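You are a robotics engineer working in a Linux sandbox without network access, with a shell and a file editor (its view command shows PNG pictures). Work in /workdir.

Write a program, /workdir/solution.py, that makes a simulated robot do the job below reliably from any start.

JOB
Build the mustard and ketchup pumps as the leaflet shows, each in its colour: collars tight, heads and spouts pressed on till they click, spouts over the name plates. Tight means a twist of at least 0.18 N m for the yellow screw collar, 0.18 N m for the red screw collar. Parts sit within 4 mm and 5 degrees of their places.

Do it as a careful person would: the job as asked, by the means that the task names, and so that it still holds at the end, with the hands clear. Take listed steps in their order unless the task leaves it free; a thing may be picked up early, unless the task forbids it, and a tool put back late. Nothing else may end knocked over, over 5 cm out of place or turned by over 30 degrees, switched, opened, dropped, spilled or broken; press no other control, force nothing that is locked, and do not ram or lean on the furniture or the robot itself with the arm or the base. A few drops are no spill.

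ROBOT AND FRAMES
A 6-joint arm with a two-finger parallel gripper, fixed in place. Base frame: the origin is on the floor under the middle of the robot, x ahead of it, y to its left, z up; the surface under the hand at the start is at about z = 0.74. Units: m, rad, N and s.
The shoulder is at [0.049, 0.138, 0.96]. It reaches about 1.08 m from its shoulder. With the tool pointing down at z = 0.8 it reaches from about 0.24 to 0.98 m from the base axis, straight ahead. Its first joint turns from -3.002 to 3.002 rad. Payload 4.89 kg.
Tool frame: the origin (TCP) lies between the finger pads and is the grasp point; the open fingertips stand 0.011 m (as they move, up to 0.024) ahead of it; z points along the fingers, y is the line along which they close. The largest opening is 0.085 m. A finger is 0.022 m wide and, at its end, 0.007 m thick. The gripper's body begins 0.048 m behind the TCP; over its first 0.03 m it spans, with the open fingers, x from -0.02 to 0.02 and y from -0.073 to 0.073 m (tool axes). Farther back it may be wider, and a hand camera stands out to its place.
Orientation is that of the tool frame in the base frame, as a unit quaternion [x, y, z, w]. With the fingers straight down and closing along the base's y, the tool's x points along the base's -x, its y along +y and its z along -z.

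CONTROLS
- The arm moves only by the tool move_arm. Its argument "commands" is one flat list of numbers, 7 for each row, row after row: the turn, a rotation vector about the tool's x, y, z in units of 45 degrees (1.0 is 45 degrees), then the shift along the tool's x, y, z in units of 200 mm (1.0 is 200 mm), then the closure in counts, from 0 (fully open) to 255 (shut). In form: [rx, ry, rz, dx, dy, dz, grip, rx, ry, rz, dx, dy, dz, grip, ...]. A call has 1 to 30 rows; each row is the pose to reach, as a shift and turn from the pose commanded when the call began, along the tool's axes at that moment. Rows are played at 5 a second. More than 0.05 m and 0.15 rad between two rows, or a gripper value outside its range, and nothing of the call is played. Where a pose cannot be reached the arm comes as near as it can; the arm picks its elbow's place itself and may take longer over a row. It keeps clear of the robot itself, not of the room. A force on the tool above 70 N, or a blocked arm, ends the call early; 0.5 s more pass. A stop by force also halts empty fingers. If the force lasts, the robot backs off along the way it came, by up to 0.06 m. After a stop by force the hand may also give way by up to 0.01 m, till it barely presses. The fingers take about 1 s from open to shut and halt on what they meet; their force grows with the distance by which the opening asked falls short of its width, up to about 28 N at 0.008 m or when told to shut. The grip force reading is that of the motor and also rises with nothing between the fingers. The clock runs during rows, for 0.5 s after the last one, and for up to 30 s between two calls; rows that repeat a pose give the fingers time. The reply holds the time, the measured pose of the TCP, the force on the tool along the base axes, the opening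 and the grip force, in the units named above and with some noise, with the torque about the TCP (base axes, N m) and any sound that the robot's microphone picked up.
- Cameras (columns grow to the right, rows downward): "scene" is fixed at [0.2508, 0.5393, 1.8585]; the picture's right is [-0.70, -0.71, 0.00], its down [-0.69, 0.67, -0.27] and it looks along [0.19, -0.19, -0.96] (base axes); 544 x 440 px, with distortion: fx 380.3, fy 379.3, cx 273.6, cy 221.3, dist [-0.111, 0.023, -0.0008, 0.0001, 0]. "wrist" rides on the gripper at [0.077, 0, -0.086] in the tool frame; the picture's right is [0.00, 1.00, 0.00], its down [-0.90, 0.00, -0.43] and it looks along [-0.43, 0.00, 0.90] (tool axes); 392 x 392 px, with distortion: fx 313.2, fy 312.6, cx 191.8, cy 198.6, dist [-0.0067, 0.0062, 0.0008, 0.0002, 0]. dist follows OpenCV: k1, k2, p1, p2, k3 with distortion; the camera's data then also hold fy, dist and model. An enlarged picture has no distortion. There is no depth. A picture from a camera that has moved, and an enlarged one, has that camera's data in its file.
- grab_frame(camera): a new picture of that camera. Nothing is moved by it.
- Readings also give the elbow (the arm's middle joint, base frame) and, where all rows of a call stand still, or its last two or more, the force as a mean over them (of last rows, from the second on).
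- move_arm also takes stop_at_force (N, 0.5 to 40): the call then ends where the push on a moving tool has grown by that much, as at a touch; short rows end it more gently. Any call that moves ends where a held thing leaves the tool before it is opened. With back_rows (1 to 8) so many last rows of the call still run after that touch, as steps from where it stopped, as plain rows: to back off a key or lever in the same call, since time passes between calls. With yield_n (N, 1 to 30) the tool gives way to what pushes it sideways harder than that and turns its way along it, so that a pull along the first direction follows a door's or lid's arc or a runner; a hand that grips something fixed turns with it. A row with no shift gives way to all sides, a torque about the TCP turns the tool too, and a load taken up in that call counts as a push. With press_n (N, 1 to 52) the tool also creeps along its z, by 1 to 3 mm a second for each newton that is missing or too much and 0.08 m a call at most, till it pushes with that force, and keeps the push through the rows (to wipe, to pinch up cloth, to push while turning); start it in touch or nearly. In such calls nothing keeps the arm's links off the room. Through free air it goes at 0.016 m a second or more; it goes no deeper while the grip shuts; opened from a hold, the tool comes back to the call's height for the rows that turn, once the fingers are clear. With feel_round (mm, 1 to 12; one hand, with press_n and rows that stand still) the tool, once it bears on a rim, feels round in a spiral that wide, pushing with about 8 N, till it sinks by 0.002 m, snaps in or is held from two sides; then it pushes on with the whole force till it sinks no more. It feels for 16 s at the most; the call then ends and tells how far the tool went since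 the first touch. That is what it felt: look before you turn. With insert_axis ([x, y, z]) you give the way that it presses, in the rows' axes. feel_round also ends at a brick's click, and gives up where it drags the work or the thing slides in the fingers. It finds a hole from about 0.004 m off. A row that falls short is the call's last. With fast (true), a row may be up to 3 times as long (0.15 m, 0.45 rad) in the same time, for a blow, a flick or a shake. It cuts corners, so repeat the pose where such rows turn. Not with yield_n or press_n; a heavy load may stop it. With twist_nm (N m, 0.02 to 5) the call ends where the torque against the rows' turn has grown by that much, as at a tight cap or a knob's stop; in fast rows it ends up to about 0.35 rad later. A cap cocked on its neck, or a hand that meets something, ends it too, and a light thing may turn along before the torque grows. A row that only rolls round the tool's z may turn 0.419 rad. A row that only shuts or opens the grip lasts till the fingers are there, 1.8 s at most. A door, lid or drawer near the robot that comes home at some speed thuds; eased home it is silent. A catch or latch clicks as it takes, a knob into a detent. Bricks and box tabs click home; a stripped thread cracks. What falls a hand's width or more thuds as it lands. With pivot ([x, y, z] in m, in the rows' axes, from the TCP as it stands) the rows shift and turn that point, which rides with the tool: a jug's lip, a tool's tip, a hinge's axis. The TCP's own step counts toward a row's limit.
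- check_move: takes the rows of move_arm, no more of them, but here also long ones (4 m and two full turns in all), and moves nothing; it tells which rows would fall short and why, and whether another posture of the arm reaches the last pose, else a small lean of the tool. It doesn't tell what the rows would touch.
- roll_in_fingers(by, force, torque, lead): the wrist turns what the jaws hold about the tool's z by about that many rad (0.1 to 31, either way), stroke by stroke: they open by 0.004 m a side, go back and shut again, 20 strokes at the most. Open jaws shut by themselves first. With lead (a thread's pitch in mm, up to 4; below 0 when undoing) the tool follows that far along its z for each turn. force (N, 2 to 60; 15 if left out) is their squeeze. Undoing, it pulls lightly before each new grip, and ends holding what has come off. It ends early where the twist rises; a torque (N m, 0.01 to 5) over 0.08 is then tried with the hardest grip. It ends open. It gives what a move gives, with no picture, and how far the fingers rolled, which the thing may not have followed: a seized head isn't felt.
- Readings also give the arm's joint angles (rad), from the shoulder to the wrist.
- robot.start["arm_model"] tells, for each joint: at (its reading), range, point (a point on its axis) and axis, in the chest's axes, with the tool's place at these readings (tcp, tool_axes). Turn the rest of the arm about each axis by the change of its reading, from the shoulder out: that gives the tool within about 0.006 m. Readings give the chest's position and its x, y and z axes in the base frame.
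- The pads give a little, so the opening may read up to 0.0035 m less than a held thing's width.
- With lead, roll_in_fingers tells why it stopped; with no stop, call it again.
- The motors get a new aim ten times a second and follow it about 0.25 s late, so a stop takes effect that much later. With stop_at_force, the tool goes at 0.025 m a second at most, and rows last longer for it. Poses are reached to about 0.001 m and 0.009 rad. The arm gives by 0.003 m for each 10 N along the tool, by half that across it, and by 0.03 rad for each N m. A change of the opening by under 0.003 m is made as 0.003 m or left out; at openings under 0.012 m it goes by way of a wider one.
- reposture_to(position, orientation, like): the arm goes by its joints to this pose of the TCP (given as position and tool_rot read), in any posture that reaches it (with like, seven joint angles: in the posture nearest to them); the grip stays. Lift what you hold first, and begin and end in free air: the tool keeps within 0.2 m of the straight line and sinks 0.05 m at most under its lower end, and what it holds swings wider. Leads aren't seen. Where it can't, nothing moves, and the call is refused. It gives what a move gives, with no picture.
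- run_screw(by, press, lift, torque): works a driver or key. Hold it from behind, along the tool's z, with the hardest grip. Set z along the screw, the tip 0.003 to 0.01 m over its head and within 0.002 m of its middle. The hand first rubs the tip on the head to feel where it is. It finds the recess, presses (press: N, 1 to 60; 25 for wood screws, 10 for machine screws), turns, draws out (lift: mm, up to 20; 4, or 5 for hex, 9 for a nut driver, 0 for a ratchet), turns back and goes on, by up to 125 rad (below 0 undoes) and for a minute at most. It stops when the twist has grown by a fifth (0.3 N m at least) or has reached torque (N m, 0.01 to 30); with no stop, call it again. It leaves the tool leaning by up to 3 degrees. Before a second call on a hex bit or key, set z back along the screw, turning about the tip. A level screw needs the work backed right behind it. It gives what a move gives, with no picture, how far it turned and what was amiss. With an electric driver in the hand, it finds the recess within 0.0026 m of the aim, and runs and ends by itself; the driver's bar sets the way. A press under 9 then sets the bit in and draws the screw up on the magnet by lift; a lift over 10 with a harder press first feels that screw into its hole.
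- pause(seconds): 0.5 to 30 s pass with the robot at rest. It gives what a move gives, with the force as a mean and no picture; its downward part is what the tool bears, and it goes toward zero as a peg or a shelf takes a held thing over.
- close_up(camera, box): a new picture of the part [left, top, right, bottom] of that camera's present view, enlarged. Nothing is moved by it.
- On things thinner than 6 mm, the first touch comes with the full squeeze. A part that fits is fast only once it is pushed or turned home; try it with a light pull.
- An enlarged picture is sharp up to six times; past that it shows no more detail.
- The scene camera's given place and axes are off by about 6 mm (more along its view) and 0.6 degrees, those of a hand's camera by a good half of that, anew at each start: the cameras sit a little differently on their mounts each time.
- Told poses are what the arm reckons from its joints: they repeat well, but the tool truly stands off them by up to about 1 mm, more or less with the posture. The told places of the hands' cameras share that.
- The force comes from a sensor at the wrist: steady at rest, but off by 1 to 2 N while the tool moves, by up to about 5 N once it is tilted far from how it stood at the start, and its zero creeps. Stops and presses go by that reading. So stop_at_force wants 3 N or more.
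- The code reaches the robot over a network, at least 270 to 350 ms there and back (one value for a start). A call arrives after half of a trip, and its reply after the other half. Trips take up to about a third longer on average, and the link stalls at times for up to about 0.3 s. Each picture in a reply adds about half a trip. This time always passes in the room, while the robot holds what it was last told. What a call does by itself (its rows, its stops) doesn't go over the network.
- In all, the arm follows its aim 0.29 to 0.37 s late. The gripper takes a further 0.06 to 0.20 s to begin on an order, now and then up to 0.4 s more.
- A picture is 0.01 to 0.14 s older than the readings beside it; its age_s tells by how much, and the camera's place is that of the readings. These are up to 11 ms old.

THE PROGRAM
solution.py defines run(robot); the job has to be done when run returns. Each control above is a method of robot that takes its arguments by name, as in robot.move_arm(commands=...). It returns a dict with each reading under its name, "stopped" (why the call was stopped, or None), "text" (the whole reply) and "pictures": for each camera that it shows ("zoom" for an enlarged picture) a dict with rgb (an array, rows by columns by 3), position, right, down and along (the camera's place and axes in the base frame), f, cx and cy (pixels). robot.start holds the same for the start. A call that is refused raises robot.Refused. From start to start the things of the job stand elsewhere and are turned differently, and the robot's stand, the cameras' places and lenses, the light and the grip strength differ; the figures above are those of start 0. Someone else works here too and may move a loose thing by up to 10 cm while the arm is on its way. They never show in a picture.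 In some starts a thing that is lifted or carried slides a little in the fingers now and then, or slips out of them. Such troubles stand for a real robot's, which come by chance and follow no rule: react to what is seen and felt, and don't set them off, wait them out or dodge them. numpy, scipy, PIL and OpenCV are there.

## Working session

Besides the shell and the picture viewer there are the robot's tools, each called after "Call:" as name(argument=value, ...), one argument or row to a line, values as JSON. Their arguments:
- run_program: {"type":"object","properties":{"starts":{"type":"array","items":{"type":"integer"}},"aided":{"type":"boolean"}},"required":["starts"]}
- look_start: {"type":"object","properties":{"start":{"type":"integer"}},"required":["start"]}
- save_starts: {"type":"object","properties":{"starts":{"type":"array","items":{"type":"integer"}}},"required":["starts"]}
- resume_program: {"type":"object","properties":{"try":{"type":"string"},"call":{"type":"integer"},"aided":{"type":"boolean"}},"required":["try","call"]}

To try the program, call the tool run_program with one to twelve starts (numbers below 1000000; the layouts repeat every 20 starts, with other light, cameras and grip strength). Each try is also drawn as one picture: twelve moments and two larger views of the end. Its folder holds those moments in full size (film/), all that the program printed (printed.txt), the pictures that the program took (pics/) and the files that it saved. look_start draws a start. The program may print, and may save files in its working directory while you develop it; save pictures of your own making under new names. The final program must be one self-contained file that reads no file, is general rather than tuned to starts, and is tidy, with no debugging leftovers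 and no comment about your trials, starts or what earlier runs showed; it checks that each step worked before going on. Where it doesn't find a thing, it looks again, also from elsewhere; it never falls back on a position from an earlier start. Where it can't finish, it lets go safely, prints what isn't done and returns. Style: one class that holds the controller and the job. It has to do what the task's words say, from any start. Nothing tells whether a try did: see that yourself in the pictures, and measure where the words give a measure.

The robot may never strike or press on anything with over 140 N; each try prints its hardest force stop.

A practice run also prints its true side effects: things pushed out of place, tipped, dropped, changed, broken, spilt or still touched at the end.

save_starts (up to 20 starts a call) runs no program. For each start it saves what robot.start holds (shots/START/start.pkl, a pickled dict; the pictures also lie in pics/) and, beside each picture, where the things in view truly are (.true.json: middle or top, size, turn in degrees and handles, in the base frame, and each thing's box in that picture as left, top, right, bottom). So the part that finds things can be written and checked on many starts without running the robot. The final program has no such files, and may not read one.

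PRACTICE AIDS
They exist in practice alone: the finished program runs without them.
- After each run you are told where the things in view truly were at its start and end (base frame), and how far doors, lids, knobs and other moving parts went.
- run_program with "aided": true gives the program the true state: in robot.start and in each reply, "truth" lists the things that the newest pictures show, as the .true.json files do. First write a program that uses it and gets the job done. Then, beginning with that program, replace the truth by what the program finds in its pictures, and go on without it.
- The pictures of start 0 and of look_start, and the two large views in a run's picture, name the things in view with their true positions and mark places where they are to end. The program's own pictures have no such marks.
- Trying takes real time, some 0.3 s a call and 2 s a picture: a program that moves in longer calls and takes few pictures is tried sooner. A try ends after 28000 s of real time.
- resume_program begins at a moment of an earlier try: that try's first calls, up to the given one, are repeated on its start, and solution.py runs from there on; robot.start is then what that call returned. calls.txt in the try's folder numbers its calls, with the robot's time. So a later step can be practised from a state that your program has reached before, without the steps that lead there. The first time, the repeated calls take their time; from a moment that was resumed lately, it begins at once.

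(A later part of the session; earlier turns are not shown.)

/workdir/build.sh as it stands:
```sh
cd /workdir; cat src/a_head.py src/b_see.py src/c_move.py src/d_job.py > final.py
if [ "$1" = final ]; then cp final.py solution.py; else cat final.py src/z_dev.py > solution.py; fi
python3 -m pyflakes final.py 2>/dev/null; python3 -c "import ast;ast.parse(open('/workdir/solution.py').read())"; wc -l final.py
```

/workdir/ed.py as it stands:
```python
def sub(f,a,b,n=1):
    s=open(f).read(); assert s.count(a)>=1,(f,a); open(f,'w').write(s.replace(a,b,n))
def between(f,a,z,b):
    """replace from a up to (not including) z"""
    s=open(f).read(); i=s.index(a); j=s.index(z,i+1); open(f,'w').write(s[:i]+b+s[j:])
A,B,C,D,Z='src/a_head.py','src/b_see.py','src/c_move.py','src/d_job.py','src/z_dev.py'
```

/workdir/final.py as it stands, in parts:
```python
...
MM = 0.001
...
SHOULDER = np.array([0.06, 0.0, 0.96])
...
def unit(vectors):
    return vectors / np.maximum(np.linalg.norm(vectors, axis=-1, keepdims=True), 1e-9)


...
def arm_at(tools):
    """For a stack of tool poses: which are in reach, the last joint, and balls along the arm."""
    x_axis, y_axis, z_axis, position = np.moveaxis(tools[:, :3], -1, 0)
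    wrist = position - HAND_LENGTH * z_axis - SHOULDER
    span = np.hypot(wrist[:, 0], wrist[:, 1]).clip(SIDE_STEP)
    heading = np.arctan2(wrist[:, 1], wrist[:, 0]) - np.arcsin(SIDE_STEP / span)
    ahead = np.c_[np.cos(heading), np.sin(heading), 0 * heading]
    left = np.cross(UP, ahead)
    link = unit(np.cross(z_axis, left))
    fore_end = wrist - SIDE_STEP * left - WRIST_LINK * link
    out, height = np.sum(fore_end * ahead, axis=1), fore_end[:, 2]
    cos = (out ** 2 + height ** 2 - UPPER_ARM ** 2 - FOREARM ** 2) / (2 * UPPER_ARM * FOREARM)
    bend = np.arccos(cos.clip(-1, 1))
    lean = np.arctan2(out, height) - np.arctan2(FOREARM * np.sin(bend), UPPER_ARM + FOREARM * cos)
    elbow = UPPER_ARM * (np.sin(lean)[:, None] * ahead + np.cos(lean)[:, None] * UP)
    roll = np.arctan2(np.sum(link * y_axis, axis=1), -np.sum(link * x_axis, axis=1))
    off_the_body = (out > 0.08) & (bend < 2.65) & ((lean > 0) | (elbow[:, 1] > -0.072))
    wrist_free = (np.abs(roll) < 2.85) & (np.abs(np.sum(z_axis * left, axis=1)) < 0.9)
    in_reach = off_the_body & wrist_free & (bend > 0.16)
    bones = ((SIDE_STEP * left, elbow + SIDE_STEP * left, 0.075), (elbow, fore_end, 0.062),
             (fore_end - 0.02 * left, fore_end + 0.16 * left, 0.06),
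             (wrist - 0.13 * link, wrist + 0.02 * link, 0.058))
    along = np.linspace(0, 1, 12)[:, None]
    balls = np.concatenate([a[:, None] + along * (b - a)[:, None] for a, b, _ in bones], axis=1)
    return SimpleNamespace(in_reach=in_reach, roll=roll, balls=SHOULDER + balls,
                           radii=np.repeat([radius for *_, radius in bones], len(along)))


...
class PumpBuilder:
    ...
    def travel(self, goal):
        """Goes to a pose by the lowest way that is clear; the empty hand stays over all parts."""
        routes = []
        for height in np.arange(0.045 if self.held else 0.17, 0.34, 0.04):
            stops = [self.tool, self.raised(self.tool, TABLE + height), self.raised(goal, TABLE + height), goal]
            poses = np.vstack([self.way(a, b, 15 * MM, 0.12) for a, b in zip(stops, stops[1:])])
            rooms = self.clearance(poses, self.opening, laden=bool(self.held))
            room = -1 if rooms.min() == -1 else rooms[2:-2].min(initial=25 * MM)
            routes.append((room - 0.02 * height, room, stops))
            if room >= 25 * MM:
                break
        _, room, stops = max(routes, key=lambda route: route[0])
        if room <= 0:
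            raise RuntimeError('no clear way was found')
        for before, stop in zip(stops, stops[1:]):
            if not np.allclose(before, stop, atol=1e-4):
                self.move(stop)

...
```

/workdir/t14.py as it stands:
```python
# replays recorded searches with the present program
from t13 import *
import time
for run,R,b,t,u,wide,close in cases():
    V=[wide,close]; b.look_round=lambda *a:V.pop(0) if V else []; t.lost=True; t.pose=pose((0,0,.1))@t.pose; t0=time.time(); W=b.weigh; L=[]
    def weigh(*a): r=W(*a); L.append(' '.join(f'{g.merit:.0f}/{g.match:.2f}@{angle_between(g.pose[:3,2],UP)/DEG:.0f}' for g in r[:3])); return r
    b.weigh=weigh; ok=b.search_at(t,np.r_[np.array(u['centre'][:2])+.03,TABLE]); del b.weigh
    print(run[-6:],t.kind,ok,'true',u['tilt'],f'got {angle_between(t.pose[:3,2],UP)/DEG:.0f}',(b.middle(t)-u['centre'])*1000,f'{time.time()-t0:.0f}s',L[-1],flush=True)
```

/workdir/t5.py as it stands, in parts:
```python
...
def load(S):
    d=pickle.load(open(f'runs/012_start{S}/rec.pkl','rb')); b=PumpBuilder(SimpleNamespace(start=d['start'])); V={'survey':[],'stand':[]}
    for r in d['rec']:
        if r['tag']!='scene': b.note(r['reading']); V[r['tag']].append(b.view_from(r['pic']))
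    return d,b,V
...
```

```bash
cd /workdir && sed -n 331,700p src/d_job.py; ps aux | grep python | head
```

```text
                                      for a in np.arange(4) * np.pi / 2]
        if not any(self.insert(colour, offset) for offset in offsets):
            raise RuntimeError(f'the {part.kind} did not go in')
        self.release()
        self.confirm(part, self.photo(part), shift=0.8, rise=2.5)

    def tighten(self, collar, colour):
        """Screws a collar down; tells whether it is tight."""
        point, width, depth, angles = GRIPS['collar'][0]
        neck = self.seat('barrel', colour)
        neck[2, 3] = collar.pose[2, 3] + point[2] * MM - depth * MM + finger_reach(width * MM)
        tools = np.array([neck @ yawed(angle * DEG) @ DOWNWARD for angle in angles])
        near = [collar, *self.pumps[colour].values()]
        room = np.min([self.clearance(tools @ yawed(turn), 66 * MM, close_to=near)
                       for turn in np.linspace(0, 2.6, 8)], axis=0)
        cost = self.effort(tools, room) + 10 * (arm_at(tools).roll > 0.2)
        if cost.min() == np.inf:
            raise RuntimeError('there is no room to turn the collar')
        tool = tools[cost.argmin()]
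        self.set_grip(64 * MM)
        self.travel(backed(tool, 0.06))
        self.move(tool, force=8)
        self.settle(tool)
        reply = self.note(self.robot.roll_in_fingers(by=16, force=15, torque=TIGHT_TWIST, lead=THREAD_PITCH))
        self.aim = self.tool
        self.move(backed(self.tool, 0.08))
        collar.pose[2, 3] = TIGHT_COLLAR_SEAT + 2 * MM
        self.confirm(collar, self.photo(collar), shift=0.8, rise=2.5)
        return 'rose to the torque' in reply['text'] and collar.pose[2, 3] < TIGHT_COLLAR_SEAT + 3.5 * MM

    def recover(self):
        """After a trouble: puts back what is held, lifts the hand and finds what is lost."""
        if self.held:
            self.set_down(self.held.origin)
        else:
            self.move(backed(self.tool, 0.05))

    def advance(self, part, colour):
        """Does the next thing that a part needs; tells whether its step is done."""
        if any(thing.lost for thing in self.built()):
            self.search_stand(self.pumps[colour]['stand'])
        for thing in self.things:
            if thing.lost:
                self.search(thing)
        if not self.in_place(part, colour):
            if hold := self.choose_hold(part, colour):
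                self.fit_part(part, hold, colour)
            else:
                self.shift(part)
        return self.in_place(part, colour) and (part.kind != 'collar' or self.tighten(part, colour))

    def do_step(self, kind, colour):
        """One step of the leaflet for one pump, taken up again after whatever goes wrong."""
        loose = [thing for thing in self.others(*self.built())
                 if thing.kind == kind and thing.colour in (None, colour)]
        part = max(loose, key=lambda thing: thing.pose[1, 3])
        troubled = False
        for _ in range(8):
            try:
                if troubled:
                    self.recover()
                troubled = False
                if self.advance(part, colour):
                    self.pumps[colour][kind] = part
                    return
            except (RuntimeError, self.robot.Refused) as trouble:
                print(f'{colour} {kind}: {trouble}')
                troubled = True
        raise RuntimeError(f'the {colour} {kind} could not be fitted')

    def clear_hand(self):
        """Lowers what is still held till it rests, lets go and lifts the hand clear."""
        if self.held:
            self.move(lifted(self.tool, TABLE - self.tool[2, 3]), force=6)
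            self.release()
        self.move(self.raised(self.tool, TABLE + 0.3))

    def run(self):
        troubles = (RuntimeError, LookupError, self.robot.Refused)
        try:
            self.survey()
            for kind in STEPS:
                for colour in COLOURS:
                    self.do_step(kind, colour)
            print('Both pumps are built.')
        except troubles as trouble:
            left = [f'{colour} {kind}' for kind in STEPS for colour in COLOURS if kind not in self.pumps[colour]]
            print(f"Stopped: {trouble}. Not done: {', '.join(left)}.")
        try:
            self.clear_hand()
        except troubles as trouble:
            print(f'The hand could not be lifted clear: {trouble}.')


def run(robot):
    PumpBuilder(robot).run()
agent     4666  0.0  0.0   4320  2668 ?        S    06:14   0:00 grep python
```

```bash
cd /workdir && pkill -f t14.py; cat t15.py | head -60
```

```text
import glob
exec(open('final.py').read().replace("return SimpleNamespace(in_reach=in_reach,","return SimpleNamespace(lean=lean,bend=bend,heading=heading,elbow=elbow,link=link,ahead=ahead,left=left,fore_end=fore_end,in_reach=in_reach,"))
import pickle
np.set_printoptions(precision=2,suppress=True,linewidth=200)
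def info(T):
    a=arm_at(T[None]); z=T[:3,2]; fore=unit(a.fore_end[0]-a.elbow[0])
    # wrist-1 angle between forearm and link, wrist-2 angle
    q4=np.arctan2(np.cross(fore,a.link[0])@a.left[0],fore@a.link[0]); q5=np.arcsin(z@a.left[0])
    hand=carried(T,hand_skin(.06)); seg=a.balls[0,12:24]; d=np.linalg.norm(hand[:,None]-seg,axis=2)[hand_skin(.06)[:,2]>-.2].min()
    return np.array([angle_between(z,-UP)/DEG,a.heading[0],a.lean[0],a.bend[0],q4,q5,a.roll[0],d*100,*a.elbow[0],*a.fore_end[0]])
rows=[]
for f in glob.glob('runs/02[23]*/rec.pkl'):
    for i,p in enumerate(pickle.load(open(f,'rb'))['pics']): rows.append((f[5:15],i,info(p['tool']),p['tool']))
bad=[r for r in rows if r[0]=='023_start3' and r[1]==54][0]
print('tilt head lean bend q4 q5 roll handgap elbow fore_end'); print(bad[2]); print(info(lifted(bad[3],.045)))
A=np.array([r[2] for r in rows]); print(A.min(0)); print(A.max(0))
for r in sorted(rows,key=lambda r:-r[2][0])[:24:2]: print(r[0],r[1],r[2])
print('--')
def gaps(T):
    a=arm_at(T[None]); seg=SHOULDER+a.elbow[0]+np.linspace(0,1,60)[:,None]*(a.fore_end[0]-a.elbow[0])
    P=carried(T,np.array([[0,0,-.2],[0,0,-.14],[0,0,-.08],[0,0,0],[.085,0,-.104],[0,.06,-.05],[0,-.06,-.05]]))
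    return np.linalg.norm(P[:,None]-seg,axis=2).min(1)*100
print('bad',gaps(bad[3]),gaps(lifted(bad[3],.045)))
G=np.array([gaps(r[3]) for r in rows]); 
for k in (1,2,3,4): 
    for i in np.argsort(G[:,k])[:6:2]: print(k,rows[i][0],rows[i][1],G[i],rows[i][2][:7])
```

```bash
cd /workdir && python3 - <<'E'
from ed import *
sub(A,"""    in_reach = off_the_body & wrist_free & (bend > 0.16)
""","""    forearm = unit(fore_end - elbow)
    for x, z, room in ((0, -0.14, 0.136), (0.085, -0.104, 0.08)):
        offset = position + x * x_axis + z * z_axis - SHOULDER - fore_end
        offset -= np.sum(offset * forearm, axis=1, keepdims=True).clip(max=0) * forearm
        wrist_free &= np.linalg.norm(offset, axis=1) > room
    in_reach = off_the_body & wrist_free & (bend > 0.16)
""")
E
sh build.sh; cat > t16.py <<'E'
import glob,pickle
exec(open('final.py').read())
for f in sorted(glob.glob('runs/02[23]*/rec.pkl')+glob.glob('runs/019*/rec.pkl')):
    T=np.array([p['tool'] for p in pickle.load(open(f,'rb'))['pics']]); print(f,len(T),np.flatnonzero(~arm_at(T).in_reach))
E
python3 t16.py
```

```text
1311 final.py
runs/019_start0/rec.pkl 129 []
runs/019_start1/rec.pkl 91 []
runs/019_start13/rec.pkl 46 []
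runs/019_start8/rec.pkl 121 []
runs/022_start2/rec.pkl 88 [67 68 69]
runs/023_start2/rec.pkl 93 [38 39 40 56 57 58 81 82 83]
runs/023_start3/rec.pkl 103 [53 54 55 56 57]
runs/023_start5/rec.pkl 106 []
runs/023_start6/rec.pkl 101 [ 64  65  66  98  99 100]
```

```bash
cd /workdir && python3 - <<'E'
from ed import *
sub(C,"""            room = -1 if rooms.min() == -1 else rooms[2:-2].min(initial=25 * MM)
""","""            rooms = rooms[np.argmax(rooms > -1):]
            room = -1 if rooms.min() == -1 else rooms[2:-2].min(initial=25 * MM)
""")
E
sh build.sh
```

```text
1312 final.py
```

Call:
run_program(
  starts=[20,21,28,33],
)

```text
start 20: the program ran to its end; ended at 1117 s after 550 calls; force stops 0; side effects: none; picture: runs/024_start20/film.png
truly, at the start (base frame, m): pump stand middle [0.541, 0.315, 0.771], turned -178.0 degrees; sauce well middle [0.585, 0.481, 0.787], turned -82.0 degrees; yellow pump plate middle [0.372, 0.731, 0.755], turned 85.0 degrees; pump barrel middle [0.395, 0.526, 0.799], turned -110.0 degrees; yellow plunger middle [0.72, 0.525, 0.822], turned -102.0 degrees; sauce well middle [0.524, 0.16, 0.787], turned -71.0 degrees; red pump plate middle [0.457, -0.126, 0.755], turned 81.0 degrees; pump barrel middle [0.697, 0.317, 0.799], turned -55.0 degrees; red plunger middle [0.693, 0.076, 0.822], turned -101.0 degrees; yellow screw collar middle [0.709, 0.701, 0.752], turned -114.0 degrees; yellow pump head middle [0.627, 0.567, 0.753], turned 128.0 degrees; yellow spout middle [0.712, 0.609, 0.788], turned -102.0 degrees; red screw collar middle [0.517, 0.037, 0.752], turned 117.0 degrees; red pump head middle [0.669, -0.112, 0.753], turned 57.0 degrees; red spout middle [0.653, 0.003, 0.788], turned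 -101.0 degrees; drying block middle [0.693, 0.076, 0.757], turned -101.0 degrees
truly, at the end (base frame, m): pump stand middle [0.541, 0.315, 0.771], turned -178.0 degrees; sauce well middle [0.594, 0.291, 0.797], turned 2.0 degrees; yellow pump plate middle [0.595, 0.291, 0.852], turned -178.0 degrees; yellow plunger middle [0.595, 0.272, 0.839], turned -117.0 degrees; sauce well middle [0.489, 0.287, 0.797], turned 2.0 degrees; red pump plate middle [0.489, 0.287, 0.852], turned -178.0 degrees; red plunger middle [0.489, 0.267, 0.839], turned -93.0 degrees; yellow screw collar middle [0.595, 0.272, 0.87], turned -159.0 degrees; yellow pump head middle [0.595, 0.272, 0.916], turned 115.0 degrees; yellow spout middle [0.593, 0.347, 0.869], turned -178.0 degrees; red screw collar middle [0.49, 0.268, 0.87], turned 130.0 degrees; red pump head middle [0.489, 0.267, 0.916], turned 103.0 degrees; red spout middle [0.488, 0.342, 0.869], turned 179.0 degrees; drying block middle [0.72, 0.525, 0.757], turned -102.0 degrees; drying block middle [0.693, 0.076, 0.757], turned -101.0 degrees
Both pumps are built.

start 21: the program ran to its end; ended at 1112 s after 509 calls; force stops 0; side effects: none; picture: runs/024_start21/film.png
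truly, at the start (base frame, m): pump stand middle [0.608, 0.219, 0.771], turned 0.0 degrees; sauce well middle [0.58, 0.471, 0.787], turned -171.0 degrees; yellow pump plate middle [0.445, 0.497, 0.755], turned 7.0 degrees; pump barrel middle [0.897, 0.414, 0.799], turned 104.0 degrees; yellow plunger middle [0.717, 0.5, 0.822], turned -122.0 degrees; sauce well middle [0.558, 0.056, 0.787], turned 92.0 degrees; red pump plate middle [0.636, -0.25, 0.755], turned 4.0 degrees; pump barrel middle [0.416, -0.045, 0.799], turned -76.0 degrees; red plunger middle [0.68, -0.018, 0.822], turned -76.0 degrees; yellow screw collar middle [0.775, 0.671, 0.752], turned 23.0 degrees; yellow pump head middle [0.62, 0.702, 0.753], turned 128.0 degrees; yellow spout middle [0.739, 0.58, 0.788], turned -122.0 degrees; red screw collar middle [0.554, -0.178, 0.752], turned 8.0 degrees; red pump head middle [0.745, -0.204, 0.753], turned 16.0 degrees; red spout middle [0.676, -0.101, 0.788], turned -76.0 degrees; drying block middle [0.68, -0.018, 0.757], turned -76.0 degrees
truly, at the end (base frame, m): pump stand middle [0.608, 0.219, 0.771], turned 0.0 degrees; sauce well middle [0.557, 0.245, 0.797], turned 180.0 degrees; yellow pump plate middle [0.557, 0.246, 0.852], turned -1.0 degrees; yellow plunger middle [0.557, 0.265, 0.839], turned -129.0 degrees; sauce well middle [0.661, 0.244, 0.797], turned 180.0 degrees; red pump plate middle [0.661, 0.244, 0.852], turned 1.0 degrees; red plunger middle [0.66, 0.264, 0.839], turned -37.0 degrees; yellow screw collar middle [0.557, 0.265, 0.87], turned -11.0 degrees; yellow pump head middle [0.557, 0.265, 0.916], turned 97.0 degrees; yellow spout middle [0.556, 0.19, 0.869], turned 0.0 degrees; red screw collar middle [0.66, 0.263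, 0.87], turned 30.0 degrees; red pump head middle [0.66, 0.264, 0.916], turned 45.0 degrees; red spout middle [0.661, 0.188, 0.869], turned 1.0 degrees; pump leaflet middle [0.893, 0.113, 0.873], turned -86.0 degrees; drying block middle [0.68, -0.018, 0.757], turned -76.0 degrees; drying block middle [0.717, 0.5, 0.757], turned -122.0 degrees
yellow well: the well was lost: it slipped out of the fingers
Both pumps are built.

start 28: the program ran to its end; ended at 446 s after 105 calls; force stops 0; side effects: none; picture: runs/024_start28/film.png
truly, at the start (base frame, m): pump stand middle [0.794, 0.187, 0.771], turned -143.0 degrees; sauce well middle [0.569, 0.343, 0.787], turned 170.0 degrees; yellow pump plate middle [0.856, 0.699, 0.755], turned 111.0 degrees; pump barrel middle [0.751, 0.463, 0.799], turned -140.0 degrees; yellow plunger middle [0.846, 0.475, 0.822], turned -86.0 degrees; sauce well middle [0.525, 0.005, 0.787], turned -17.0 degrees; red pump plate middle [0.647, -0.048, 0.755], turned -6.0 degrees; pump barrel middle [0.964, -0.052, 0.799], turned -167.0 degrees; red plunger middle [0.824, -0.083, 0.822], turned -83.0 degrees; yellow screw collar middle [0.548, 0.456, 0.752], turned -5.0 degrees; yellow pump head middle [0.652, 0.411, 0.753], turned 106.0 degrees; yellow spout middle [0.816, 0.553, 0.788], turned -86.0 degrees; red screw collar middle [0.614, -0.197, 0.752], turned 72.0 degrees; red pump head middle [0.563, 0.099, 0.753], turned -175.0 degrees; red spout middle [0.809, -0.166, 0.788], turned -83.0 degrees; drying block middle [0.824, -0.083, 0.757], turned -83.0 degrees
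truly, at the end (base frame, m): pump stand middle [0.794, 0.187, 0.771], turned -143.0 degrees; sauce well middle [0.499, 0.356, 0.768], turned 169.0 degrees; yellow pump plate middle [0.856, 0.699, 0.755], turned 111.0 degrees; pump barrel middle [0.751, 0.463, 0.799], turned -140.0 degrees; yellow plunger middle [0.846, 0.475, 0.822], turned -86.0 degrees; red pump plate middle [0.647, -0.048, 0.755], turned -6.0 degrees; pump barrel middle [0.964, -0.052, 0.799], turned -167.0 degrees; red plunger middle [0.824, -0.083, 0.822], turned -83.0 degrees; yellow screw collar middle [0.548, 0.456, 0.752], turned -5.0 degrees; yellow pump head middle [0.652, 0.411, 0.753], turned 106.0 degrees; yellow spout middle [0.816, 0.553, 0.788], turned -86.0 degrees; red screw collar middle [0.614, -0.197, 0.752], turned 72.0 degrees; red pump head middle [0.563, 0.099, 0.753], turned -175.0 degrees; red spout middle [0.809, -0.166, 0.788], turned -83.0 degrees
yellow well: the well was lost: it slipped out of the fingers
yellow well: the well cannot be reached
yellow well: the well cannot be reached
yellow well: the well cannot be reached
yellow well: the well cannot be reached
yellow well: the well cannot be reached
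yellow well: the well cannot be reached
yellow well: the well cannot be reached
Stopped: the yellow well could not be fitted. Not done: yellow well, red well, yellow plate, red plate, yellow barrel, red barrel, yellow plunger, red plunger, yellow collar, red collar, yellow head, red head, yellow spout, red spout.

start 33: the program ran to its end; ended at 1030 s after 445 calls; force stops 0; side effects: none; picture: runs/024_start33/film.png
truly, at the start (base frame, m): pump stand middle [0.567, 0.277, 0.771], turned 178.0 degrees; sauce well middle [0.497, 0.452, 0.787], turned -120.0 degrees; yellow pump plate middle [0.622, 0.453, 0.755], turned 176.0 degrees; pump barrel middle [0.743, 0.326, 0.799], turned -165.0 degrees; yellow plunger middle [0.826, 0.504, 0.822], turned -80.0 degrees; sauce well middle [0.52, 0.08, 0.787], turned -162.0 degrees; red pump plate middle [0.644, 0.027, 0.755], turned 125.0 degrees; pump barrel middle [0.875, 0.035, 0.799], turned 3.0 degrees; red plunger middle [0.788, 0.043, 0.822], turned -95.0 degrees; yellow screw collar middle [0.515, 0.73, 0.752], turned 170.0 degrees; yellow pump head middle [0.524, 0.572, 0.753], turned 157.0 degrees; yellow spout middle [0.788, 0.579, 0.788], turned -80.0 degrees; red screw collar middle [0.751, -0.144, 0.752], turned -94.0 degrees; red pump head middle [0.552, -0.109, 0.753], turned 91.0 degrees; red spout middle [0.757, -0.035, 0.788], turned -95.0 degrees
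truly, at the end (base frame, m): pump stand middle [0.567, 0.277, 0.771], turned 178.0 degrees; sauce well middle [0.617, 0.25, 0.797], turned 178.0 degrees; yellow pump plate middle [0.618, 0.25, 0.852], turned 179.0 degrees; yellow plunger middle [0.618, 0.231, 0.839], turned -90.0 degrees; sauce well middle [0.513, 0.253, 0.797], turned 178.0 degrees; red pump plate middle [0.513, 0.253, 0.852], turned 178.0 degrees; red plunger middle [0.512, 0.234, 0.839], turned -83.0 degrees; yellow screw collar middle [0.617, 0.231, 0.87], turned 110.0 degrees; yellow pump head middle [0.618, 0.231, 0.916], turned 126.0 degrees; yellow spout middle [0.62, 0.306, 0.869], turned 177.0 degrees; red screw collar middle [0.512, 0.234, 0.87], turned -65.0 degrees; red pump head middle [0.512, 0.234, 0.916], turned 132.0 degrees; red spout middle [0.515, 0.309, 0.869], turned 178.0 degrees
yellow well: the well is not where it was expected
Both pumps are built.
```

```bash
cd /workdir && python3 lg.py 024 260; cat runs/024_start28/log.txt | cut -c1-260 | tail -40
```

```text
== runs/024_start20/log.txt
 [56 105s 167r]  detect barrel None 12 [0.14] 0.14/0.00 at [697, 316, 800] inc 0
 [56 105s 173r]  detect barrel None 12 [0.12] 0.12/0.00 at [393, 523, 800] inc 0
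 plate yellow [124 261s 413r]   fit plate v30 m=0.45 paint=0.92  d [1.65 0.1  0.01] [0.01 0.06 0.07]
 plate yellow [132 277s 428r]   fit well v32 m=0.48 paint=0.51  d [ 0.32 -0.24 -0.01] [ 0.01  0.01 -0.29]
 plate red [155 319s 481r]   fit plate v36 m=0.65 paint=0.77 hand d [1.69 0.51 4.88] [0.02 0.18 0.06]
 plate red [155 319s 481r]   fit well v36 m=0.42 paint=0.40  d [ 0.1  -0.22  0.  ] [0.01 0.   0.05]
 plate red [161 328s 495r]  insert False [0 0] dz 18.5 w 58.0
 plunger yellow [238 490s 703r]   fit plunger v50 m=0.63 paint=0.35  d [-0.08  0.01  0.02] [ 0.11 -0.31 -0.  ]
 plunger red [260 542s 762r]   fit plunger v54 m=0.62 paint=0.35  d [-0.03 -0.03 -0.05] [ 0.31 -0.11  0.  ]
 collar yellow [275 571s 784r]   fit plunger v57 m=0.49 paint=0.35  d [-0.13 -0.01 -0.  ] [ 0.14 -0.07 -0.  ]
 collar yellow [291 659s 919r]     roll [291 659s 919r]    roll t: 658.9 | wrist_torque: [-0.06, 0.05, -0.03] | fingers rolled: 12.793 | stopped: the twist at the wrist rose to the torque asked for
 collar red [300 672s 933r]   fit collar v60 m=0.48 paint=0.97  d [-0.02  0.63 -0.05] [ 0. -0.  0.]
 collar red [308 687s 951r]   fit plunger v62 m=0.50 paint=0.35  d [-0.09  0.11  0.  ] [ 0.07 -0.03  0.  ]
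 collar red [324 774s 1082r]     roll [324 774s 1082r]    roll t: 773.7 | wrist_torque: [-0.09, 0.0, -0.01] | fingers rolled: 12.549 | stopped: the twist at the wrist rose to the torque asked for
 head yellow [341 804s 1109r]   fit plunger v67 m=0.47 paint=0.35  d [0.3  0.08 0.01] [-0.11  0.49 -0.  ]
 head red [366 848s 1170r]   fit plunger v71 m=0.48 paint=0.35  d [-0.18  0.24 -0.  ] [-0.21 -0.24 -0.  ]
 spout yellow [390 890s 1222r]   fit spout v75 m=0.41 paint=0.39 hand d [-0.17  0.18  0.03] [ 0.06 -0.06  0.25]
 spout yellow [390 890s 1223r]   fit spout v75 m=0.47 paint=0.72 hand d [-0.53 -0.75 -0.75] [-0.16  2.41  1.38]
 spout yellow [390 890s 1223r]   fit spout v75 m=0.40 paint=0.16 hand d [14.91  2.43  8.68] [0.47 3.29 2.14]
 spout yellow [396 900s 1236r]  insert False [0 0] dz 34.4 w 18.1
 spout yellow [405 912s 1253r]  insert False [0 0] dz 33.9 w 18.1
 spout yellow [414 924s 1271r]  insert False [1.2 0. ] dz 34.1 w 18.1
 spout yellow [423 936s 1290r]  insert False [0.  1.2] dz 33.9 w 18.1
 spout yellow [432 948s 1308r]  insert False [-1.2  0. ] dz 34.0 w 18.1
 spout yellow [441 959s 1326r]  insert False [-0.  -1.2] dz 33.5 w 18.1
 spout yellow [449 970s 1343r]  insert False [2.2 0. ] dz 33.5 w 18.1
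 spout red [469 1004s 1388r]   fit spout v84 m=0.50 paint=0.61  d [-0.03  0.18  0.  ] [-0.13  0.1  -0.24]
 spout red [479 1021s 1408r]   fit spout v86 m=0.48 paint=0.53 hand d [-0.51 -0.01 -0.56] [-0.02  0.27  0.31]
 spout red [485 1030s 1421r]  insert False [0 0] dz 34.4 w 18.1
 spout red [494 1042s 1442r]  insert False [0 0] dz 34.4 w 18.1
 spout red [503 1053s 1466r]  insert False [1.2 0. ] dz 34.3 w 18.1
 spout red [512 1064s 1490r]  insert False [0.  1.2] dz 33.7 w 18.1
 spout red [521 1076s 1516r]  insert False [-1.2  0. ] dz 34.1 w 18.1
 spout red [528 1086s 1537r]  insert False [-0.  -1.2] dz 34.5 w 18.1
 spout red [537 1097s 1557r]  insert False [2.2 0. ] dz 34.2 w 18.1
 spout red [540 1100s 1563r]   fit spout v93 m=0.38 paint=0.73 hand d [-0.14  0.2  -0.21] [0.01 0.03 0.12]
 spout red [540 1100s 1564r]   fit spout v93 m=0.41 paint=0.76 hand d [-0.03  0.22 -0.24] [ 0.18 -2.01  0.94]
 spout red [540 1100s 1564r]   fit spout v93 m=0.40 paint=0.57 hand d [ 4.83 -0.35 -3.14] [  3.19 -20.76   3.62]
 spout red [550 1116s 1592r] END
== runs/024_start21/log.txt
 [56 100s 218r]  detect collar yellow 12 [0.13] 0.13/0.00 at [776, 671, 752] inc 0
 well yellow [80 180s 323r] TROUBLE RuntimeError: the well was lost: it slipped out of the fingers
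 well yellow [99 240s 414r] NOTE search_at well [0.58 0.47 0.74] True 0.41/0.00 at [582, 472, 788] inc 0
 plate yellow [161 354s 549r]   fit well v40 m=0.39 paint=0.47  d [ 0.15 -0.22 -0.  ] [0.   0.   0.09]
 plate red [186 400s 601r]   fit well v44 m=0.38 paint=0.45  d [-0.1  -0.39 -0.  ] [ 0.01 -0.   -0.08]
 plate red [192 410s 611r]  insert False [0 0] dz 18.0 w 58.1
 plate red [195 412s 615r]   fit plate v45 m=0.66 paint=0.84 hand d [ 0.54 -0.07  4.84] [0.02 1.27 0.  ]
 plate red [195 412s 615r]   fit well v45 m=0.51 paint=0.52  d [-0.18  0.17  0.  ] [-0.01 -0.01  0.24]
 barrel red [245 508s 717r]  insert False [0 0] dz 117.8 w 31.7
 plunger yellow [279 574s 780r]   fit plunger v59 m=0.65 paint=0.35  d [-0.04  0.03 -0.12] [-0.31 -0.22 -0.  ]
 plunger red [301 629s 854r]   fit plunger v63 m=0.63 paint=0.35  d [-0.02  0.03  0.05] [-0.23 -0.12 -0.  ]
 collar yellow [316 657s 885r]   fit plunger v66 m=0.57 paint=0.35  d [-0.01 -0.02  0.  ] [ 0.12 -0.01  0.  ]
 collar yellow [332 747s 1034r]     roll [332 747s 1034r]    roll t: 747.1 | wrist_torque: [0.07, -0.06, -0.01] | fingers rolled: 12.374 | stopped: the twist at the wrist rose to the torque asked for
 collar red [351 781s 1067r]   fit plunger v71 m=0.58 paint=0.35  d [-0.08  0.07  0.  ] [ 0.   -0.08  0.  ]
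 collar red [367 872s 1188r]     roll [367 872s 1188r]    roll t: 872.4 | wrist_torque: [0.05, 0.05, 0.01] | fingers rolled: 12.898 | stopped: the twist at the wrist rose to the torque asked for
 head yellow [385 905s 1221r]   fit plunger v76 m=0.56 paint=0.35  d [ 0.44 -0.17  0.  ] [ 0.13  0.61 -0.  ]
 head red [410 951s 1281r]   fit plunger v80 m=0.54 paint=0.35  d [ 0.41 -0.54  0.  ] [ 0.58  0.53 -0.  ]
 spout yellow [436 997s 1343r]   fit spout v84 m=0.45 paint=0.62 hand d [-0.24 -0.26 -0.25] [-0.14 -0.02 -0.43]
 spout yellow [436 997s 1344r]   fit spout v84 m=0.55 paint=0.70 hand d [ 0.07  0.3  -0.1 ] [ 0.15  2.36 -1.18]
 spout yellow [440 1004s 1353r]  insert False [0 0] dz 34.1 w 18.0
 spout yellow [447 1014s 1368r]  insert False [0 0] dz 33.7 w 18.0
 spout yellow [455 1025s 1386r]  insert False [1.2 0. ] dz 34.2 w 18.0
 spout yellow [464 1037s 1403r]  insert False [0.  1.2] dz 33.9 w 18.0
 spout red [495 1091s 1495r]  insert False [0 0] dz 33.5 w 18.0
 spout red [509 1112s 1535r] END
== runs/024_start28/log.txt
 well yellow [78 173s 299r] TROUBLE RuntimeError: the well was lost: it slipped out of the fingers
 well yellow [98 234s 395r] NOTE search_at well [0.57 0.34 0.74] True 0.38/0.00 at [501, 356, 767] inc 90
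 well yellow [98 234s 395r] NOTE shift well
 well yellow [98 234s 432r] TROUBLE RuntimeError: the well cannot be reached
 well yellow [99 265s 456r] NOTE shift well
 well yellow [99 265s 489r] TROUBLE RuntimeError: the well cannot be reached
 well yellow [100 297s 512r] NOTE shift well
 well yellow [100 297s 543r] TROUBLE RuntimeError: the well cannot be reached
 well yellow [101 326s 560r] NOTE shift well
 well yellow [101 326s 591r] TROUBLE RuntimeError: the well cannot be reached
 well yellow [102 357s 610r] NOTE shift well
 well yellow [102 357s 644r] TROUBLE RuntimeError: the well cannot be reached
 well yellow [103 389s 662r] NOTE shift well
 well yellow [103 389s 686r] TROUBLE RuntimeError: the well cannot be reached
 well yellow [104 414s 699r] NOTE shift well
 well yellow [104 414s 733r] TROUBLE RuntimeError: the well cannot be reached
 well yellow [105 445s 745r] END
== runs/024_start33/log.txt
 [54 99s 170r]  detect barrel None 12 [0.13] 0.13/0.00 at [744, 325, 800] inc 0
 well yellow [73 170s 313r]   fit well v22 m=0.19 paint=0.10  d [ 0.81  0.82 -0.  ] [-0.01  0.01  1.88]
 well yellow [73 170s 313r] TROUBLE RuntimeError: the well is not where it was expected
 well yellow [92 232s 405r] NOTE search_at well [0.5  0.45 0.74] True 0.53/0.00 at [445, 525, 788] inc 0
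 plate red [179 394s 583r]   fit well v43 m=0.47 paint=0.65  d [-0.09  0.37 -0.  ] [-0.01 -0.    0.11]
 plunger yellow [255 549s 762r]   fit plunger v56 m=0.62 paint=0.35  d [-0.02 -0.02 -0.24] [ 0.21 -0.08  0.  ]
 plunger red [277 600s 814r]   fit plunger v60 m=0.64 paint=0.35  d [-0.06  0.02 -0.04] [ 0.04 -0.28 -0.  ]
 collar yellow [293 633s 854r]   fit plunger v63 m=0.59 paint=0.35  d [-0.02  0.01  0.  ] [0.09 0.02 0.  ]
 collar yellow [309 722s 1006r]     roll [309 722s 1006r]    roll t: 722.4 | wrist_torque: [-0.12, -0.05, -0.01] | fingers rolled: 12.549 | stopped: the twist at the wrist rose to the torque asked for
 collar red [327 754s 1044r]   fit plunger v68 m=0.53 paint=0.35  d [-0.08 -0.09  0.  ] [ 0.08 -0.08  0.  ]
 collar red [342 845s 1166r]     roll [342 845s 1166r]    roll t: 844.8 | wrist_torque: [-0.11, -0.11, -0.01] | fingers rolled: 13.02 | stopped: the twist at the wrist rose to the torque asked for
 head yellow [359 876s 1199r]   fit plunger v73 m=0.57 paint=0.35  d [-0.36  0.48 -0.  ] [-0.58 -0.45  0.  ]
 head red [384 921s 1260r]   fit plunger v77 m=0.51 paint=0.35  d [-0.25  0.23 -0.  ] [-0.19 -0.29  0.  ]
 spout yellow [408 962s 1317r]   fit spout v81 m=0.45 paint=0.72 hand d [0.06 1.35 0.16] [ 0.16 -0.15  0.25]
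 spout red [445 1030s 1400r] END
[55 96s 130r]  detect well None 12 [0.45] 0.45/0.00 at [526, 5, 788] inc 0 
[55 96s 139r]  detect well None 12 [0.38] 0.38/0.00 at [570, 343, 788] inc 0 
[55 96s 148r]  detect barrel None 12 [0.22] 0.22/0.00 at [752, 462, 800] inc 0 
[55 96s 155r]  detect barrel None 12 [0.20] 0.20/0.00 at [966, -52, 800] inc 0 
[55 96s 174r]  detect plate yellow 12 [0.16] 0.16/0.00 at [858, 698, 754] inc 0 
[55 96s 193r]  detect plate red 12 [0.38] 0.38/0.00 at [648, -48, 754] inc 0 
[55 96s 203r]  detect collar yellow 12 [0.38] 0.38/0.00 at [549, 456, 752] inc 0 
[55 96s 210r]  detect collar red 12 [0.24] 0.24/0.00 at [615, -197, 752] inc 0 
[55 96s 216r]  detect head yellow 12 [0.45] 0.45/0.00 at [653, 411, 753] inc 0 
[55 96s 222r]  detect head red 12 [0.49] 0.49/0.00 at [563, 99, 753] inc 0 
[61 137s 255r]   fit block v18 m=0.59 paint=0.68  d [-0.11 -0.09  0.  ] [ 0.    0.   -0.03]  
[67 148s 267r]   fit block v20 m=0.58 paint=0.72  d [-0.15  0.94  0.  ] [ 0.    0.   -0.21]  
[67 148s 268r]  weigh 2 plunger v18 207.22/0.62 at [848, 475, 821] inc 0 
[67 148s 269r]  weigh 1 plunger v18 203.26/0.61 at [826, -83, 821] inc 0 
[67 148s 271r]  weigh 8 spout v18 98.15/0.66 at [818, 554, 787] inc 1; 80.25/0.55 at [866, 555, 787] inc 2; 11.98/0.29 at [829, 392, 787] inc 1; 9.94/0.27 at [790, -6, 787] inc 0 
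[67 148s 272r]  weigh 6 spout v18 127.76/0.73 at [810, -166, 787] inc 1; 91.42/0.60 at [858, -159, 787] inc 1 
[67 148s 272r] STEP well yellow
[67 148s 273r]  hold cost 0.87 centre [ 0.  0. 85.] tilt 0 roll -1.02 at [0.57, 0.343, 0.834]
[73 163s 289r]   fit well v22 m=0.80 paint=0.87  d [-0.1   0.23 -0.1 ] [-0.02  0.   -0.12]  
[76 168s 294r]   fit well v23 m=0.78 paint=0.81  d [0.05 0.34 0.01] [ 0.02 -0.    0.03]  
[78 173s 299r]    reply move_arm stopped: stopped in row 2: the held thing left the tool; the commande heard: None F [-0.3, -0.7, -0.3] p [0.5697, 0.3436, 0.879] w 0.0392 
[78 173s 299r] TROUBLE RuntimeError: the well was lost: it slipped out of the fingers
[89 190s 362r]  weigh 26 well v24 203.34/0.82 at [500, 356, 768] inc 90; 192.69/0.66 at [499, 356, 768] inc 91; 92.39/0.40 at [485, 356, 794] inc 93; 77.75/0.39 at [499, 349, 786] inc 114 
[98 234s 395r]  weigh 6 well v27 188.37/0.51 at [501, 356, 767] inc 90; 173.32/0.52 at [500, 357, 767] inc 90; 15.14/0.24 at [484, 354, 790] inc 98; 3.83/0.21 at [513, 355, 791] inc 177 
[98 234s 395r] NOTE search_at well [0.57 0.34 0.74] True 0.38/0.00 at [501, 356, 767] inc 90 
[98 234s 395r] NOTE shift well
[98 234s 432r] TROUBLE RuntimeError: the well cannot be reached
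[99 265s 456r] NOTE shift well
[99 265s 489r] TROUBLE RuntimeError: the well cannot be reached
[100 297s 512r] NOTE shift well
[100 297s 543r] TROUBLE RuntimeError: the well cannot be reached
[101 326s 560r] NOTE shift well
[101 326s 591r] TROUBLE RuntimeError: the well cannot be reached
[102 357s 610r] NOTE shift well
[102 357s 644r] TROUBLE RuntimeError: the well cannot be reached
[103 389s 662r] NOTE shift well
[103 389s 686r] TROUBLE RuntimeError: the well cannot be reached
[104 414s 699r] NOTE shift well
[104 414s 733r] TROUBLE RuntimeError: the well cannot be reached
[105 445s 745r] END
```

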